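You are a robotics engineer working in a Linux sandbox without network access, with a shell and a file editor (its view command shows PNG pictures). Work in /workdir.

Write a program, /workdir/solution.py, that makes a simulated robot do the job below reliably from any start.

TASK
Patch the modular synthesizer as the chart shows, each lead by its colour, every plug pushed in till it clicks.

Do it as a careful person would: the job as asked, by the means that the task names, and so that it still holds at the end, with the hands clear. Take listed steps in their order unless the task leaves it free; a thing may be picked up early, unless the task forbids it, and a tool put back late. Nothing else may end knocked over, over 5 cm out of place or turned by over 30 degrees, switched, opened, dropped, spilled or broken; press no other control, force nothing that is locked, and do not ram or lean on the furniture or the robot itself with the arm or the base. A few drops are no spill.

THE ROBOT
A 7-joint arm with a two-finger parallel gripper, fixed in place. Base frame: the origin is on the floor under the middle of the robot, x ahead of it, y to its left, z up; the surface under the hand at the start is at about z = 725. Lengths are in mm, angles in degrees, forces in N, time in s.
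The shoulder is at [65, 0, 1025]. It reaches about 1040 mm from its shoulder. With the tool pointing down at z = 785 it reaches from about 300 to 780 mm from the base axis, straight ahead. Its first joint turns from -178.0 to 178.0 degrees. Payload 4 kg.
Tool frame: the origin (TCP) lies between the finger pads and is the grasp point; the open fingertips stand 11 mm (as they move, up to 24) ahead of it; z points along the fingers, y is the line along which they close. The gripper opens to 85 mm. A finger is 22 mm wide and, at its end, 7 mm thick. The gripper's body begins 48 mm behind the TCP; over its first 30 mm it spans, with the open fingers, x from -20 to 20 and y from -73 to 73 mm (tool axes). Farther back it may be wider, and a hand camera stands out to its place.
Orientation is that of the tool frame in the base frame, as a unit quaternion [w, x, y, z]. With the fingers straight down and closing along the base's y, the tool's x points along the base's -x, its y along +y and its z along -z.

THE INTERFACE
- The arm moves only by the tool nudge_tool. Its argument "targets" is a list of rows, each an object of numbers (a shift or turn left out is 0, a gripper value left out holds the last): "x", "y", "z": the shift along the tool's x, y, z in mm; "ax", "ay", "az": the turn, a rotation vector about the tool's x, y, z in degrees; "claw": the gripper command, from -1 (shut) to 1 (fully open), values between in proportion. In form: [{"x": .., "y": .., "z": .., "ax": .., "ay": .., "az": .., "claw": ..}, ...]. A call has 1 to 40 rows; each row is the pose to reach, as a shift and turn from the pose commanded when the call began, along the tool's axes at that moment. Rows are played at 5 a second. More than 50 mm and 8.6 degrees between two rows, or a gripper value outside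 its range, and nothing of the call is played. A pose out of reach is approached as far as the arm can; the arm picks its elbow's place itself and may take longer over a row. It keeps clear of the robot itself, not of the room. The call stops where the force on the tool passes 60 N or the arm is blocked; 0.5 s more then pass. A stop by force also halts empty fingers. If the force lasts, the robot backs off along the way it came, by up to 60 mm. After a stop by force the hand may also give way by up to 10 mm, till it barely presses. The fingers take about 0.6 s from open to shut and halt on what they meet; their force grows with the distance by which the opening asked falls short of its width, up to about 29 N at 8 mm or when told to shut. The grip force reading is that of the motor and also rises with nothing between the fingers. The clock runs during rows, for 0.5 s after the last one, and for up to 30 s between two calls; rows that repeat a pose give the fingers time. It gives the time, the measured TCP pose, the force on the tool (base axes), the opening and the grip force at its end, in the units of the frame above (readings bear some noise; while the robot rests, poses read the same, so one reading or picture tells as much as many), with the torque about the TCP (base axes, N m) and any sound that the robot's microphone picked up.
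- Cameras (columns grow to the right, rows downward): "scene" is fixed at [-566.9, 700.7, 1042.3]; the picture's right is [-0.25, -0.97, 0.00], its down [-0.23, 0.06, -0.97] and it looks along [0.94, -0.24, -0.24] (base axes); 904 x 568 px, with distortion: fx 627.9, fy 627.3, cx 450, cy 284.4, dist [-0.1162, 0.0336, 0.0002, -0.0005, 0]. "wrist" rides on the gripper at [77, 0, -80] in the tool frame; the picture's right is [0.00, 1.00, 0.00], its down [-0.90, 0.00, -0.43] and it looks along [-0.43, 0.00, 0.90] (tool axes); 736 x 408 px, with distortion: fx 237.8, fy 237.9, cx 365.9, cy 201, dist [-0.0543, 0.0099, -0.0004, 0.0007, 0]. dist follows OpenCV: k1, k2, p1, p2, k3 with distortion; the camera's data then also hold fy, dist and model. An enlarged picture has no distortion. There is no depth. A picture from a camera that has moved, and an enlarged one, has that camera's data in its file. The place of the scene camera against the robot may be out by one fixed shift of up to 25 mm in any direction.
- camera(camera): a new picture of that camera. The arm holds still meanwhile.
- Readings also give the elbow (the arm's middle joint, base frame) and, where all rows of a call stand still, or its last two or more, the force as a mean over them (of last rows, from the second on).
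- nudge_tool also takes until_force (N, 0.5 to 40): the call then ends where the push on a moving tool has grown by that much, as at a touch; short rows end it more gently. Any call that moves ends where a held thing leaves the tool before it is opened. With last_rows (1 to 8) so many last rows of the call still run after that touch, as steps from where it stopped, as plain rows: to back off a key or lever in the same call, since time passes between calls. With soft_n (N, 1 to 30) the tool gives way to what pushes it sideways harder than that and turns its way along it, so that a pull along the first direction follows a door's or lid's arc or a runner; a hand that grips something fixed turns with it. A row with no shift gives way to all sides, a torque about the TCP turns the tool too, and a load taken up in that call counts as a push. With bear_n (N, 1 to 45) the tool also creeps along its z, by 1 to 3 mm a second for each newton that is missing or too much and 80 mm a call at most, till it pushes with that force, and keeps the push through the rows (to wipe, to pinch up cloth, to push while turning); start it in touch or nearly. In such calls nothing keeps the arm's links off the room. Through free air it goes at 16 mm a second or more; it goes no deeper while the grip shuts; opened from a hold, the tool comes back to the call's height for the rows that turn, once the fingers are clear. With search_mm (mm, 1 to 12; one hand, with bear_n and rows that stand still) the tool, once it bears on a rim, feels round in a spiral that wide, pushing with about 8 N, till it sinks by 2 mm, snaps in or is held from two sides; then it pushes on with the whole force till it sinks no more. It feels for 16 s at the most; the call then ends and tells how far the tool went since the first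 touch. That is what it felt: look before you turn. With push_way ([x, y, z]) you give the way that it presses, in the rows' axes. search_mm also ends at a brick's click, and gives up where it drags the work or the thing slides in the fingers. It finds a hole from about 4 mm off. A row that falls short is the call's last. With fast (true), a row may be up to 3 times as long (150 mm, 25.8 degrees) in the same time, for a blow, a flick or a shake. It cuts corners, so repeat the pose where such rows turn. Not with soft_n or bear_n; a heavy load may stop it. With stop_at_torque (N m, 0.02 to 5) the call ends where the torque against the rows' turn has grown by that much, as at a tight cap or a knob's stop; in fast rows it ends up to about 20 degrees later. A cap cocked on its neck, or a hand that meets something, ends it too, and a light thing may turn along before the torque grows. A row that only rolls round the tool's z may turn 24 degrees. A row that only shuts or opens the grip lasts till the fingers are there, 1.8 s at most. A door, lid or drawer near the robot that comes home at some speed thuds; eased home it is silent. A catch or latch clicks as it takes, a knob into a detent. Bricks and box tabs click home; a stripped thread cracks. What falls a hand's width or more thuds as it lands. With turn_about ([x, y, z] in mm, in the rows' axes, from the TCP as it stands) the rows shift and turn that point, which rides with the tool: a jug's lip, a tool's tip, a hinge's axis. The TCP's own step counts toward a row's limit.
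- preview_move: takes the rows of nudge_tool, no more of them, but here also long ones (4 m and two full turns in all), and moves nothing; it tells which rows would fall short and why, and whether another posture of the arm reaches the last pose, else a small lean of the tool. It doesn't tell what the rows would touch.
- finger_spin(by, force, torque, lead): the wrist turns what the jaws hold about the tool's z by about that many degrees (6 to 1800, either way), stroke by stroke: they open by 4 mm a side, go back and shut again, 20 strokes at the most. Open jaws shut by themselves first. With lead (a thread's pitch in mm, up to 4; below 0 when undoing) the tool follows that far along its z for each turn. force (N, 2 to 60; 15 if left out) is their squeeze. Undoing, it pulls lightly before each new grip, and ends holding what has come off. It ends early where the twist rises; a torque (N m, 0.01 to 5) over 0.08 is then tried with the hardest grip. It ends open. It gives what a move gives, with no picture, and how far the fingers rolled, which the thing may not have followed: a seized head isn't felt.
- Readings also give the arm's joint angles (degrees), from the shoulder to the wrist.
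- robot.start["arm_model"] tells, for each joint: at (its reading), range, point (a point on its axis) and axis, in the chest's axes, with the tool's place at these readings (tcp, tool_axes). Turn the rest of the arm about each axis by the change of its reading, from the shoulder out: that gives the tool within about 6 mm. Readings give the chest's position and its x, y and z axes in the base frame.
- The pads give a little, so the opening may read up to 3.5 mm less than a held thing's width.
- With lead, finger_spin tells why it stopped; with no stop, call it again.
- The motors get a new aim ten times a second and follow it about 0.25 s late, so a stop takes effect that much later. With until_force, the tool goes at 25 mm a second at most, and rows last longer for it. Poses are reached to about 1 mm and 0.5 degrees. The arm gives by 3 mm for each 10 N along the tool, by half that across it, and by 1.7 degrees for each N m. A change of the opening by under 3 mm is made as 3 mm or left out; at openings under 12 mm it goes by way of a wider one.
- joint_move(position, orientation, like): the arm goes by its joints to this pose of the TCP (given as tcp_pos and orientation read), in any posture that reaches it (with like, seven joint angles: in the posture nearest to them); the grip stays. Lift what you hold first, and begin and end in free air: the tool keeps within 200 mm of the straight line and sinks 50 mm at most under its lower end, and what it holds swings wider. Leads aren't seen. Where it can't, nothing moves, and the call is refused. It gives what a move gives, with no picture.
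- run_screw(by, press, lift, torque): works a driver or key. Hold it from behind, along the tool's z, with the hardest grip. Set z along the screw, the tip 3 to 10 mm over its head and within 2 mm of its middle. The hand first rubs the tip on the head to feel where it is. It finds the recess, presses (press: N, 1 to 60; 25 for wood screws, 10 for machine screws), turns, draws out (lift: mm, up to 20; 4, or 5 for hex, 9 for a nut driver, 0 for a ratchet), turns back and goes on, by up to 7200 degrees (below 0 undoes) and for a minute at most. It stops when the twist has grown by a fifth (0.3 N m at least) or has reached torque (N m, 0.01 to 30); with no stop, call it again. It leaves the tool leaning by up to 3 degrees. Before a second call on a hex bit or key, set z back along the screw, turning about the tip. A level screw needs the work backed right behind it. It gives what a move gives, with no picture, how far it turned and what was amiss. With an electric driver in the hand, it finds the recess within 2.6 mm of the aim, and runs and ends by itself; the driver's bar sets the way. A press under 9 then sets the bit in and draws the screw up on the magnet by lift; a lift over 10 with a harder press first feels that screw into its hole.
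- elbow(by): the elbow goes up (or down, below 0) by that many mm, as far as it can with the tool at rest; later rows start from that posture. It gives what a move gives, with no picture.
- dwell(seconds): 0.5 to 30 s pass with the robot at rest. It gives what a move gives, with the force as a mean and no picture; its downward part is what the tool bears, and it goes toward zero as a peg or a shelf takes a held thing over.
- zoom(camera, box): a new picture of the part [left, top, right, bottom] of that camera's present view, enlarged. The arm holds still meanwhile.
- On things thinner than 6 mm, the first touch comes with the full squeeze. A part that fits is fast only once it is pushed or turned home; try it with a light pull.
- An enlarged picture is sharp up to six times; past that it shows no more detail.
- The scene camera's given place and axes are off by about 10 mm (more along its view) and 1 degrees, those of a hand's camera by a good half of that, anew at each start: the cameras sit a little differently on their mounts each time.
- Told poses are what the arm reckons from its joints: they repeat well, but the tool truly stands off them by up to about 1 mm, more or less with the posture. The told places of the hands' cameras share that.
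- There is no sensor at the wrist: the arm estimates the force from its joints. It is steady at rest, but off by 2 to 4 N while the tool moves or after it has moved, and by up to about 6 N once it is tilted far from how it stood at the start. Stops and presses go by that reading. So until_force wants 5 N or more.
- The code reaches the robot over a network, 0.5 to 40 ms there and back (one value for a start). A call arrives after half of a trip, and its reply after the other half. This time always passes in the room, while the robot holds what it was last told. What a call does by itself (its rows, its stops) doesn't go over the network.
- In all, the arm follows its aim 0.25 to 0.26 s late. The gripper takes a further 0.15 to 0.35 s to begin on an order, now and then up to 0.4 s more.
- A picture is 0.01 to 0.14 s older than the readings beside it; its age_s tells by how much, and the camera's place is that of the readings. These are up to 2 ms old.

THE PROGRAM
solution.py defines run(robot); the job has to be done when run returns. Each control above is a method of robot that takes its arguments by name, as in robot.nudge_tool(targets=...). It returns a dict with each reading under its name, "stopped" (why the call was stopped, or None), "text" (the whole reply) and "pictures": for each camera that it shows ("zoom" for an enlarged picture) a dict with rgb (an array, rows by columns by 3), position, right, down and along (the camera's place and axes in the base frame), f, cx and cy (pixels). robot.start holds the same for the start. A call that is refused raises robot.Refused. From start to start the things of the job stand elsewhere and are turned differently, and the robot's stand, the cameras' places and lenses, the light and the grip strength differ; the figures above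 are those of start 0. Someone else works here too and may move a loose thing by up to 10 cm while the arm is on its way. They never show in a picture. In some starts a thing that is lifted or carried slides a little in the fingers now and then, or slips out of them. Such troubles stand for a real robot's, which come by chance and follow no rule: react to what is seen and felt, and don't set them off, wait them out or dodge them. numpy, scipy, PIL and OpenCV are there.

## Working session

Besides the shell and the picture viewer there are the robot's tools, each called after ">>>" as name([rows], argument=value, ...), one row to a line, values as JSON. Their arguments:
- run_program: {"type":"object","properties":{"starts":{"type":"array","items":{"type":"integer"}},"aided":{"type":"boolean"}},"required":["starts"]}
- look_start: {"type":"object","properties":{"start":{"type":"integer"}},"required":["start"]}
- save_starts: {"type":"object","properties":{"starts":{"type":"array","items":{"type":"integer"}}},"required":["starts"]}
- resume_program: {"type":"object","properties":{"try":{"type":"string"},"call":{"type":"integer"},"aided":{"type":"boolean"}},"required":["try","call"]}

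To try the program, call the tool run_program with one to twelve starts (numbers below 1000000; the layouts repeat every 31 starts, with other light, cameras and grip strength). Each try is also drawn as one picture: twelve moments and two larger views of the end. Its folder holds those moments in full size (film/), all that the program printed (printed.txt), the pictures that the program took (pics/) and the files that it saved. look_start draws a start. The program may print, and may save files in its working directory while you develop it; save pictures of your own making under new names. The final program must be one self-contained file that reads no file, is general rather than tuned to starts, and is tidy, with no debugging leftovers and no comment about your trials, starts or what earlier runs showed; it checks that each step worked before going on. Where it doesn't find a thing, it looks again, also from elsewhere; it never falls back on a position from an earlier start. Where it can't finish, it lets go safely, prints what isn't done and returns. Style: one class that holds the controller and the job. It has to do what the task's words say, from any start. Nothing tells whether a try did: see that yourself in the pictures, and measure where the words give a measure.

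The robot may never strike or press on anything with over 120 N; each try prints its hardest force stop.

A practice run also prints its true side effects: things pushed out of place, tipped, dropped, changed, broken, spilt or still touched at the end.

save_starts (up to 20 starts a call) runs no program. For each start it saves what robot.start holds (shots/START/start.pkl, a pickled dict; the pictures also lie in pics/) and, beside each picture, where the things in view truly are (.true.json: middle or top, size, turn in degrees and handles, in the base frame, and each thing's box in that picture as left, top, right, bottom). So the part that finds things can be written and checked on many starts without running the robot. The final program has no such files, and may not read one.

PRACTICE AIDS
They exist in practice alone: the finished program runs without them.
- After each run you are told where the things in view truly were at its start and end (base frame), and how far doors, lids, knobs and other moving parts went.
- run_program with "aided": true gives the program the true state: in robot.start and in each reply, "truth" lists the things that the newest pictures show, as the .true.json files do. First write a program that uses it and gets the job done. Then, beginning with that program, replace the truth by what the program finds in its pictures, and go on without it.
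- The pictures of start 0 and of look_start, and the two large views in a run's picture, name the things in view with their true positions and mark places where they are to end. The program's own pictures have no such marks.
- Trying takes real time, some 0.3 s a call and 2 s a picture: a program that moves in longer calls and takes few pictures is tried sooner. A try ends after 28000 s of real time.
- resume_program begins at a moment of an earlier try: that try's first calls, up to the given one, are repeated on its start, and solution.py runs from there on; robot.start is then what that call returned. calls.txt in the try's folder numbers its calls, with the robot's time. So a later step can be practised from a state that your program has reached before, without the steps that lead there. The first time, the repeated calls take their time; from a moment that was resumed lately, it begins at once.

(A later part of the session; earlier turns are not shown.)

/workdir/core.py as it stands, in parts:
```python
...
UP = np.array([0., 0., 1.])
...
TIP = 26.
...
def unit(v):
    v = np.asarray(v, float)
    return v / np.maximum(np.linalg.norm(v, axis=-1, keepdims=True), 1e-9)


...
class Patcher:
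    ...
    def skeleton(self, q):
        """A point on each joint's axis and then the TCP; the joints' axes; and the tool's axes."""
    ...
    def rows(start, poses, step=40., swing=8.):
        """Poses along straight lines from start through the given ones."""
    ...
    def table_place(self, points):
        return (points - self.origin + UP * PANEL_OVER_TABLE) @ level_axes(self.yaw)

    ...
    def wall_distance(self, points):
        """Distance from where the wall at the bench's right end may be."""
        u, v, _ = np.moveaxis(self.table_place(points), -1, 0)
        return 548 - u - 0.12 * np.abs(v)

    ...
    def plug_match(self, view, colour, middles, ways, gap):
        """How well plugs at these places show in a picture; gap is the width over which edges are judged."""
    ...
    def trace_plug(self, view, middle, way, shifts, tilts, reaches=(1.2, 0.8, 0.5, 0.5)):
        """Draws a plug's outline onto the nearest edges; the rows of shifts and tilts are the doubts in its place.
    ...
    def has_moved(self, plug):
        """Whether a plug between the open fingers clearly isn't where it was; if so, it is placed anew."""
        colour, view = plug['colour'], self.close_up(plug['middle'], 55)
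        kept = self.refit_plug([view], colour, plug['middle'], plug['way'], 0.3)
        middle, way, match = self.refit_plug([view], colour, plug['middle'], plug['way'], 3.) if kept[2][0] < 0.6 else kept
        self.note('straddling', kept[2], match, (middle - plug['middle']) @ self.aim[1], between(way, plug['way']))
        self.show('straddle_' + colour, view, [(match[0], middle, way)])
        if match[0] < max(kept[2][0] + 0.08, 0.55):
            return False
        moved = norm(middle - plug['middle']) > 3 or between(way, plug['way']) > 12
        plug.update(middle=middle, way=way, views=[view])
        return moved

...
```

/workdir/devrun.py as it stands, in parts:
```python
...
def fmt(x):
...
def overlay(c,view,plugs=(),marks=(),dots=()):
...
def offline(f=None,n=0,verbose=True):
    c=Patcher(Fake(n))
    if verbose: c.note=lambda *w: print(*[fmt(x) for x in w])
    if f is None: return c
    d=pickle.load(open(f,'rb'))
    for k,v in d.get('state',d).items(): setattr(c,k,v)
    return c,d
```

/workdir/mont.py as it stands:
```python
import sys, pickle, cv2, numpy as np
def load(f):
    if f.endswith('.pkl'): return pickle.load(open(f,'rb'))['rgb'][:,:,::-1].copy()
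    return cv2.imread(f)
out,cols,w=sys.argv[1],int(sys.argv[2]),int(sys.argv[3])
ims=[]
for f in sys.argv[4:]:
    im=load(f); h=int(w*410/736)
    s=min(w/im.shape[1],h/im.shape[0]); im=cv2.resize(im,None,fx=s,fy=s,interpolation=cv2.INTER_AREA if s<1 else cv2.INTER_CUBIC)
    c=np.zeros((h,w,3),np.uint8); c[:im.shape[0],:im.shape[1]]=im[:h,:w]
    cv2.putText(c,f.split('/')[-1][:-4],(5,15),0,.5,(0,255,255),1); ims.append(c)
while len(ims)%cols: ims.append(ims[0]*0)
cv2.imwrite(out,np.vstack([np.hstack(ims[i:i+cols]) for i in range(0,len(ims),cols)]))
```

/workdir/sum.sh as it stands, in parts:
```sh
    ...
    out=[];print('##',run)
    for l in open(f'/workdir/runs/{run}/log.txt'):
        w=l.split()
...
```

```bash
cd /workdir; cat > tw.py <<'P'
import pickle,glob,re,sys
from devrun import *
for run in sys.argv[1:]:
    st=sorted(glob.glob(f'runs/{run}/d/state*.pkl'))[0]
    c=Patcher(type('F',(),dict(start=pickle.load(open(f'runs/{run}/start.pkl','rb')))))
    for k,v in pickle.load(open(st,'rb')).items(): setattr(c,k,v)
    f=open(f'runs/{run}/trace.pkl','rb'); rows=[];last=None
    while 1:
        try: n,k,kw,o=pickle.load(f)
        except EOFError: break
        if 'joint angles' not in o: continue
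        pts=c.skeleton(np.array(o['joint angles']))[0]
        m=re.search(r'hardest press[^|]*',o['text']); m=m and m.group(0)
        if m!=last: print(run,n,m,fmt(c.table_place(pts[3])),fmt(c.wall_distance(pts[3::2])),str(o['stopped'])[:90]); last=m
        rows.append(c.wall_distance(pts[3::2]))
    print(run,'min wall',fmt(np.min(rows,0)),'shoulder',fmt(c.table_place(c.shoulder)))
P
python tw.py 015_start{0,2,12,16,19,20}
```

```text
015_start0 681 hardest press of base, trunk or arm so far: 87 N
stops so far: 2
stopped in row 5: the arm was blocked (upper arm on something outside); the commanded pose is now the measured one [468.0 -243.1 451.4] [50.8 129.5 402.9] stopped in row 5: the arm was blocked (upper arm on something outside); the commanded pose
015_start0 682 hardest press of base, trunk or arm so far: 87 N
stops so far: 2 [468.2 -242.9 450.7] [50.6 130.0 403.7] None
015_start0 684 hardest press of base, trunk or arm so far: 87 N
stops so far: 3
stopped in row 4: the arm was blocked (upper arm on something outside); the commanded pose is now the measured one [468.4 -252.9 462.3] [49.2 122.0 394.0] stopped in row 4: the arm was blocked (upper arm on something outside); the commanded pose
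015_start0 685 hardest press of base, trunk or arm so far: 87 N
stops so far: 3 [457.4 -267.0 496.8] [58.6 122.3 394.1] None
015_start0 765 hardest press of base, trunk or arm so far: 87 N
stops so far: 4, the hardest at 66 N
stopped in row 3: the force on the tool passed its limit at 66 N (the readings are from after the stop); the commanded pose is now the measured one [172.0 -237.2 667.5] [347.5 347.1 391.3] stopped in row 3: the force on the tool passed its limit at 66 N (the readings are from af
015_start0 766 hardest press of base, trunk or arm so far: 87 N
stops so far: 4, the hardest at 66 N [172.7 -240.7 669.3] [346.5 345.7 389.4] None
015_start0 804 hardest press of base, trunk or arm so far: 87 N
stops so far: 4, the hardest at 66 N
stopped in row 2: the force on the tool changed by as much as was asked; the commanded pose now lies on the row's line, as far along as the tool got [381.0 -151.5 475.7] [148.8 155.3 366.9] stopped in row 2: the force on the tool changed by as much as was asked; the commanded pos
015_start0 806 hardest press of base, trunk or arm so far: 87 N
stops so far: 4, the hardest at 66 N [378.0 -166.5 502.0] [150.1 99.2 319.9] None
015_start0 937 hardest press of base, trunk or arm so far: 87 N
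stops so far: 4, the hardest at 66 N
stopped in row 3: the held thing left the tool; the commanded pose is now the measured one [64.7 -326.3 701.2] [444.2 467.9 463.0] stopped in row 3: the held thing left the tool; the commanded pose is now the measured one
015_start0 939 hardest press of base, trunk or arm so far: 87 N
stops so far: 4, the hardest at 66 N [200.9 -207.1 644.6] [322.3 278.3 396.2] None
015_start0 min wall [49.2 53.9 211.3] shoulder [126.5 -436.7 299.9]
015_start2 min wall [102.9 103.2 265.9] shoulder [13.3 -359.1 299.3]
015_start12 min wall [37.3 69.2 250.8] shoulder [56.5 -518.9 300.1]
015_start16 min wall [113.5 65.8 253.4] shoulder [15.1 -530.9 300.1]
015_start19 min wall [203.2 102.0 196.4] shoulder [-99.3 -543.2 300.0]
015_start20 min wall [80.4 57.1 260.0] shoulder [156.4 -570.7 300.1]
```

```bash
cd /workdir; cat > tr.py <<'P'
import pickle,glob,re,sys
from devrun import *
for s in (0,12,16,19,20):
    run=f'015_start{s}'
    L=[l.split() for l in open(f'runs/{run}/log.txt')]
    col=None;op=0
    for i,w in enumerate(L):
        if len(w)<3: continue
        if w[1]=='=====': col=w[2]
        if w[1] in('shut','pinched'): op=float(w[2])
        if w[1]=='REGRIP' and w[2] not in('None','False') and op>9:
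            f=glob.glob(f'runs/{run}/d/%04d_examine*.pkl'%int(w[0]))
            if not f: continue
            d=pickle.load(open(f[0],'rb')); m,mid,way=d['plugs'][0]; pr=d['state']['loose'][col][0][1]; p,r=d['pose']
            y=r[:,1]; a=unit(np.cross(y,UP)); a*=np.sign(a@way)
            nxt=[' '.join(x[1:]) for x in L[i+1:i+9] if x[1] in('straddling','held')]
            print(s,w[0],col[:3],'%.2f'%m,w[3][0],'%.0f %.0f %.0f'%((mid-pr)@a,(mid-pr)@y,(mid-pr)[2]),'yaw %.0f pitch %.0f'%(np.degrees(np.arcsin(way@y)),np.degrees(np.arcsin(way[2]))),'|',' '.join(re.sub(r'straddling|tip|angle|was.*','',x) for x in nxt)[:100])
P
python tr.py
```

```text
0 124 yel 0.71 F 3 2 -0 yaw 9 pitch -5 |  [0.45] [0.75] [1.6 1.2 2.0] 4.52 held 0.35  [8.1 0.5 49.9]  28.37 1.15  held 0.54  [8.0 0.6 49.7]  
0 244 ora 0.64 F -1 -3 -1 yaw 1 pitch -6 |  [0.68] [0.68] [0.38 -0.29 -0.86] 2.87 held 0.61  [24.1 0.3 28.4]  74.90 0.04 
0 302 ora 0.60 F -2 -2 -1 yaw 1 pitch 0 |  [0.84] [0.84] [-2.8 -0.0 -1.8] 0.40 held 0.67  [3.9 0.9 44.9]  28.00 0.24  held 0.70  [5.7 0.5 44.6
0 350 pur 0.57 F 0 -0 -1 yaw 0 pitch 1 |  [0.75] [0.75] [-0.79 0.45 -0.46] 4.42 held 0.61  [4.5 -0.4 48.4]  26.55 -0.23 
0 401 pur 0.54 F -3 -0 -4 yaw -3 pitch 3 |  [0.57] [0.57] [0.8 0.0 -1.8] 2.46 held 0.64  [24.9 0.5 22.7]  98.34 -0.10 
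0 463 pur 0.59 F 1 -0 -2 yaw 1 pitch -3 |  [0.81] [0.81] [-0.75 0.59 -0.11] 2.35 held 0.62  [5.2 0.3 48.5]  28.55 -0.38  held 0.67  [5.0 -0.2 
0 511 blu 0.70 T -0 -1 -2 yaw 2 pitch 0 |  [0.84] [0.84] [0.59 0.31 -1.27] 1.95 held 0.71  [9.4 0.7 47.1]  35.13 0.50  held 0.72  [9.7 0.3 47.
0 559 blu 0.65 F 4 -1 -1 yaw -20 pitch -12 | 
12 282 ora 0.56 F -2 -3 -3 yaw -0 pitch -51 |  [0.44] [0.53] [4.5 -0.6 -6.5] 19.59 held 0.54  [8.2 1.0 46.9]  30.87 0.52  held 0.69  [21.0 -0.1 29
12 368 ora 0.59 F 2 -0 2 yaw -0 pitch -2 |  [0.81] [0.81] [-3.6 0.9 0.6] 2.33 held 0.69  [5.9 0.5 45.7]  30.66 0.11  held 0.74  [5.9 0.0 45.9] 
12 442 pur 0.70 F -1 1 0 yaw 22 pitch -10 |  [0.75] [0.75] [1.5 -0.3 3.9] 13.92 held 0.35  [8.3 0.6 52.1]  28.22 0.20  held 0.43  [8.1 0.6 52.0]
12 567 red 0.72 T -0 0 -3 yaw 0 pitch 0 |  [0.90] [0.90] [0.19 0.08 0.17] 0.21 held 0.71  [6.2 -0.1 48.0]  29.87 -0.20  held 0.70  [6.4 0.2 48
12 615 red 0.68 F -2 -1 -1 yaw -25 pitch -3 |  [0.52] [0.77] [1.34 -1.43 0.91] 24.52  [0.73] [0.73] [3.4 1.0 -0.5] 13.49 held 0.68  [15.6 -0.5 48.
12 672 gre 0.65 F -1 -0 -0 yaw -13 pitch 1 |  [0.78] [0.78] [-0.8 -0.4 -1.8] 2.20 held 0.66  [5.7 -0.2 46.7]  28.38 -0.83  held 0.69  [6.1 -0.0 4
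12 731 gre 0.63 F -1 4 -2 yaw 38 pitch -1 | 
12 915 whi 0.51 F -2 -0 -0 yaw -21 pitch 1 |  [0.21] [0.36] [2.2 -1.9 -10.3] 31.50
16 206 ora 0.67 F -1 0 -1 yaw -6 pitch -0 |  [0.87] [0.87] [0.08 -0.41 0.92] 0.55 held 0.71  [10.8 0.4 45.8]  34.90 0.35  held 0.73  [11.1 0.3 4
16 396 pur 0.65 F -2 -0 -3 yaw 20 pitch -7 |  [0.22] [0.46] [-3.6 -2.6 -10.9] 24.46 held 0.43  [-12.1 1.3 42.6]  -6.51 0.14 
16 465 blu 0.77 F -3 0 -4 yaw 9 pitch -3 |  [0.86] [0.86] [1.19 -0.22 -0.82] 0.77 held 0.59  [9.1 0.6 48.3]  35.43 0.11  held 0.69  [9.5 0.4 48
16 580 red 0.63 F -0 1 0 yaw -22 pitch 1 |  [0.84] [0.84] [-3.4 -0.3 -3.0] 4.86 held 0.56  [5.9 0.3 43.0]  31.17 0.60 
16 596 red 0.74 F -1 -3 0 yaw -1 pitch -9 |  [0.78] [0.78] [-0.9 -1.7 -2.2] 1.73 held 0.60  [6.7 -0.6 45.2]  29.98 0.14  held 0.54  [6.7 0.1 45.
16 641 gre 0.70 T -0 1 -0 yaw 2 pitch 0 |  [0.78] [0.78] [0.41 -0.56 0.51] 0.83 held 0.63  [8.4 -0.2 46.1]  29.96 0.05  held 0.75  [8.4 0.1 46
19 165 yel 0.73 F 4 4 -3 yaw 29 pitch 4 |  [0.85] [0.85] [0.81 -0.21 -0.16] 4.80 held 0.74  [13.4 0.0 45.8]  41.51 0.26  held 0.53  [13.2 0.0 
19 287 ora 0.60 F -3 2 -3 yaw -14 pitch -2 |  [0.76] [0.76] [0.35 0.03 -0.30] 1.81 held 0.67  [9.3 -0.2 47.5]  35.08 -0.30  held 0.68  [9.4 -0.6 
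19 617 blu 0.59 F 3 1 -2 yaw -18 pitch 1 |  [0.29] [0.77] [4.3 -0.7 9.5] 10.06  [0.71] [0.71] [0.04 -0.01 -0.14] 2.42 held 0.62  [6.2 -0.6 47.6
19 705 red 0.75 F 1 1 0 yaw -6 pitch -9 | 
20 54 whi 0.66 F -0 2 -10 yaw 11 pitch -5 |  [0.74] [0.74] [2.5 -2.7 2.5] 2.69
20 207 whi 0.60 F 0 -0 1 yaw -18 pitch -11 |  [0.21] [0.65] [0.8 -0.9 3.2] 22.49  [0.64] [0.64] [1.38 -0.57 0.07] 1.04 held 0.66  [16.6 -1.0 44.9
20 346 ora 0.65 F 3 -0 0 yaw -22 pitch -5 |  [0.22] [0.79] [5.0 -3.5 8.2] 28.75  [0.83] [0.83] [-0.15 -0.30 0.33] 0.15 held 0.70  [13.5 0.1 45.3
20 395 pur 0.61 F 1 -0 -1 yaw -18 pitch 4 | 
20 451 pur 0.71 F 0 -1 0 yaw 15 pitch -4 |  [0.84] [0.84] [0.21 1.09 0.58] 4.36 held 0.66  [7.1 1.1 48.1]  27.22 1.94  held 0.73  [7.4 1.1 48.2
20 502 blu 0.75 T 0 1 -2 yaw -2 pitch 0 |  [0.73] [0.73] [0.39 0.26 -1.04] 2.56 held 0.64  [7.0 0.0 46.6]  29.92 0.09  held 0.69  [6.8 0.2 46.
20 610 red 0.67 F 1 -0 -2 yaw -18 pitch 1 |  [0.27] [0.49] [5.8 -6.7 0.4] 37.13 held 0.34  [12.6 -0.2 50.2]  33.99 -1.29  held 0.41  [12.8 -0.6 
20 682 red 0.62 F -0 -3 -4 yaw 3 pitch 1 |  [0.70] [0.70] [0.08 -0.85 -0.02] 1.26 held 0.66  [25.3 0.1 21.5]  89.57 -0.29 
20 694 red 0.67 F -1 -2 -2 yaw -3 pitch 0 |  [0.76] [0.76] [-0.4 -0.6 -2.1] 22.00 held 0.55  [6.6 0.2 45.6]  29.09 -0.53  held 0.69  [6.5 0.9 45
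```

```bash
cd /workdir; grep -nE "^[0-9]+ held 0\.[34]" runs/015_start{0,12,16,19,20}/log.txt | cut -d: -f1,3 | sed 's/runs.015_start//; s/.log.txt//' | cut -c1-110; cat > th2.py <<'P'
import pickle,glob,sys
from devrun import *
ims=[]
for a in sys.argv[1:]:
    s,n=a.split(':'); f=glob.glob(f'runs/015_start{s}/d/%04d_held*.pkl'%int(n))[0]
    c,d=offline(f); view=d['view']; col=f.split('_')[-1][:-4]; m,middle,way=d['plugs'][0]; p,r=d['pose']; y=r[:,1]
    way=unit(way-y*(way@y)); middle=middle-y*((middle-p)@y)
    across,pinch=np.cross(y,way),middle-6*way
    slide,tilt,yaw,side=(a.reshape(-1,1) for a in np.meshgrid(np.arange(-7,7.1,1),np.radians(np.arange(-20,21,4)),np.radians(np.arange(-24,25,4)),[-1.5,0,1.5]))
    ways=unit(np.cos(tilt)*way+np.sin(tilt)*across+np.tan(yaw)*y); mids=pinch+(6+slide)*ways+side*y
    sc=c.plug_match(view,None if col=='white' else col,mids,ways,1.); k=sc.argmax(); aside=unit(np.cross(y,ways[k]))
    fit=c.trace_plug(view,mids[k],ways[k],[2*ways[k],1.2*aside,1.*y],[.08*aside,.06*y])
    w=r.T@fit[1]; print(a,'%.2f -> %.2f'%(m,fit[2]),fmt(r.T@(fit[0]-p)+TIP*w),fmt(np.degrees([np.arctan2(w[0],w[2]),w[1]])),'side',fmt(side[k]))
    cv2.imwrite(f'v/h{s}_{n}.jpg',overlay(c,view,[(fit[2],fit[0],fit[1])]))
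P
```

```text
0:131 held 0.35 tip [8.1 0.5 49.9] angle 28.37 1.15 was [8.1 0.0 49.9] 28.34
0:238 held 0.49 tip [25.0 0.2 28.1] angle 75.20 -0.37 was [25.2 0.0 28.1] 75.16
0:762 held 0.47 tip [22.6 -0.1 27.1] angle 81.35 -0.17 was [25.3 -0.0 22.0] 89.76
12:116 held 0.45 tip [9.0 -0.1 40.8] angle 37.47 -1.60 was [8.2 0.0 46.6] 30.05
12:220 held 0.49 tip [7.1 0.1 46.4] angle 29.87 -0.17 was [6.9 -0.0 46.1] 29.90
12:296 held 0.47 tip [8.3 0.8 47.0] angle 30.86 -0.00 was [8.2 1.0 46.9] 30.87
12:449 held 0.35 tip [8.3 0.6 52.1] angle 28.22 0.20 was [7.0 0.0 47.3] 30.06
12:456 held 0.43 tip [8.1 0.6 52.0] angle 28.04 0.11 was [8.3 0.6 52.1] 28.22
12:458 held 0.47 tip [8.1 0.9 52.2] angle 27.87 -0.07 was [8.1 0.6 52.0] 28.04
12:725 held 0.33 tip [20.4 -0.4 39.1] angle 59.89 0.13 was [20.4 0.0 39.1] 59.88
16:403 held 0.43 tip [-12.1 1.3 42.6] angle -6.51 0.14 was [6.8 -0.0 47.7] 30.08
19:872 held 0.45 tip [-4.6 -0.9 58.1] angle 6.02 -0.28 was [7.3 -0.2 47.2] 30.08
20:620 held 0.34 tip [12.6 -0.2 50.2] angle 33.99 -1.29 was [6.3 0.0 46.8] 30.14
20:626 held 0.41 tip [12.8 -0.6 50.3] angle 34.10 -1.56 was [12.6 -0.2 50.2] 33.99
20:629 held 0.49 tip [17.6 0.1 46.4] angle 44.44 -1.22 was [12.8 -0.6 50.3] 34.10
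20:631 held 0.47 tip [5.0 -0.2 46.5] angle 24.54 -2.05 was [17.6 0.1 46.4] 44.44
20:634 held 0.43 tip [4.9 -0.1 46.5] angle 24.48 -2.17 was [5.0 -0.2 46.5] 24.54
20:636 held 0.46 tip [4.8 -0.6 46.5] angle 24.35 -2.15 was [4.9 -0.1 46.5] 24.48
20:641 held 0.40 tip [9.8 -0.7 52.1] angle 29.56 -2.41 was [10.0 -0.7 52.2] 29.67
20:646 held 0.40 tip [-0.3 0.3 46.4] angle 15.76 -1.02 was [-0.3 0.2 46.4] 15.76
20:649 held 0.34 tip [-0.2 0.3 46.6] angle 15.89 -0.68 was [-0.3 0.3 46.4] 15.76
20:652 held 0.33 tip [12.6 -0.5 50.2] angle 33.98 -1.30 was [12.6 -0.2 50.2] 33.99
20:658 held 0.47 tip [5.8 0.4 61.1] angle 16.67 -0.28 was [12.6 -0.5 50.2] 33.98
20:736 held 0.45 tip [15.4 0.1 43.2] angle 44.65 0.11 was [15.5 0.0 43.2] 44.73
```

```bash
cd /workdir; python th2.py 0:131 12:116 12:449 12:725 16:403 19:872 20:620 20:626 20:736; python mont.py m.jpg 3 500 v/h0_131.jpg v/h12_116.jpg v/h12_449.jpg v/h12_725.jpg v/h16_403.jpg v/h19_872.jpg v/h20_620.jpg v/h20_626.jpg v/h20_736.jpg
```

```text
0:131 0.35 -> 0.71 [7.2 3.3 50.6] [29.1 5.0] side [0.00]
12:116 0.45 -> 0.68 [5.3 -2.1 43.8] [30.9 -4.3] side [0.00]
12:449 0.35 -> 0.67 [6.5 3.5 53.3] [24.9 5.9] side [0.00]
12:725 0.33 -> 0.72 [23.9 2.7 32.2] [75.1 4.4] side [0.00]
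16:403 0.43 -> 0.41 [-20.3 -0.6 36.3] [-24.0 -0.4] side [0.00]
19:872 0.45 -> 0.45 [-9.5 -2.6 59.8] [-2.8 -4.7] side [0.00]
20:620 0.34 -> 0.75 [11.3 -10.2 50.8] [33.7 -16.8] side [0.00]
20:626 0.41 -> 0.59 [12.0 -10.1 50.5] [34.0 -16.0] side [-1.50]
20:736 0.45 -> 0.56 [13.2 -0.1 45.4] [39.6 -0.1] side [0.00]
```

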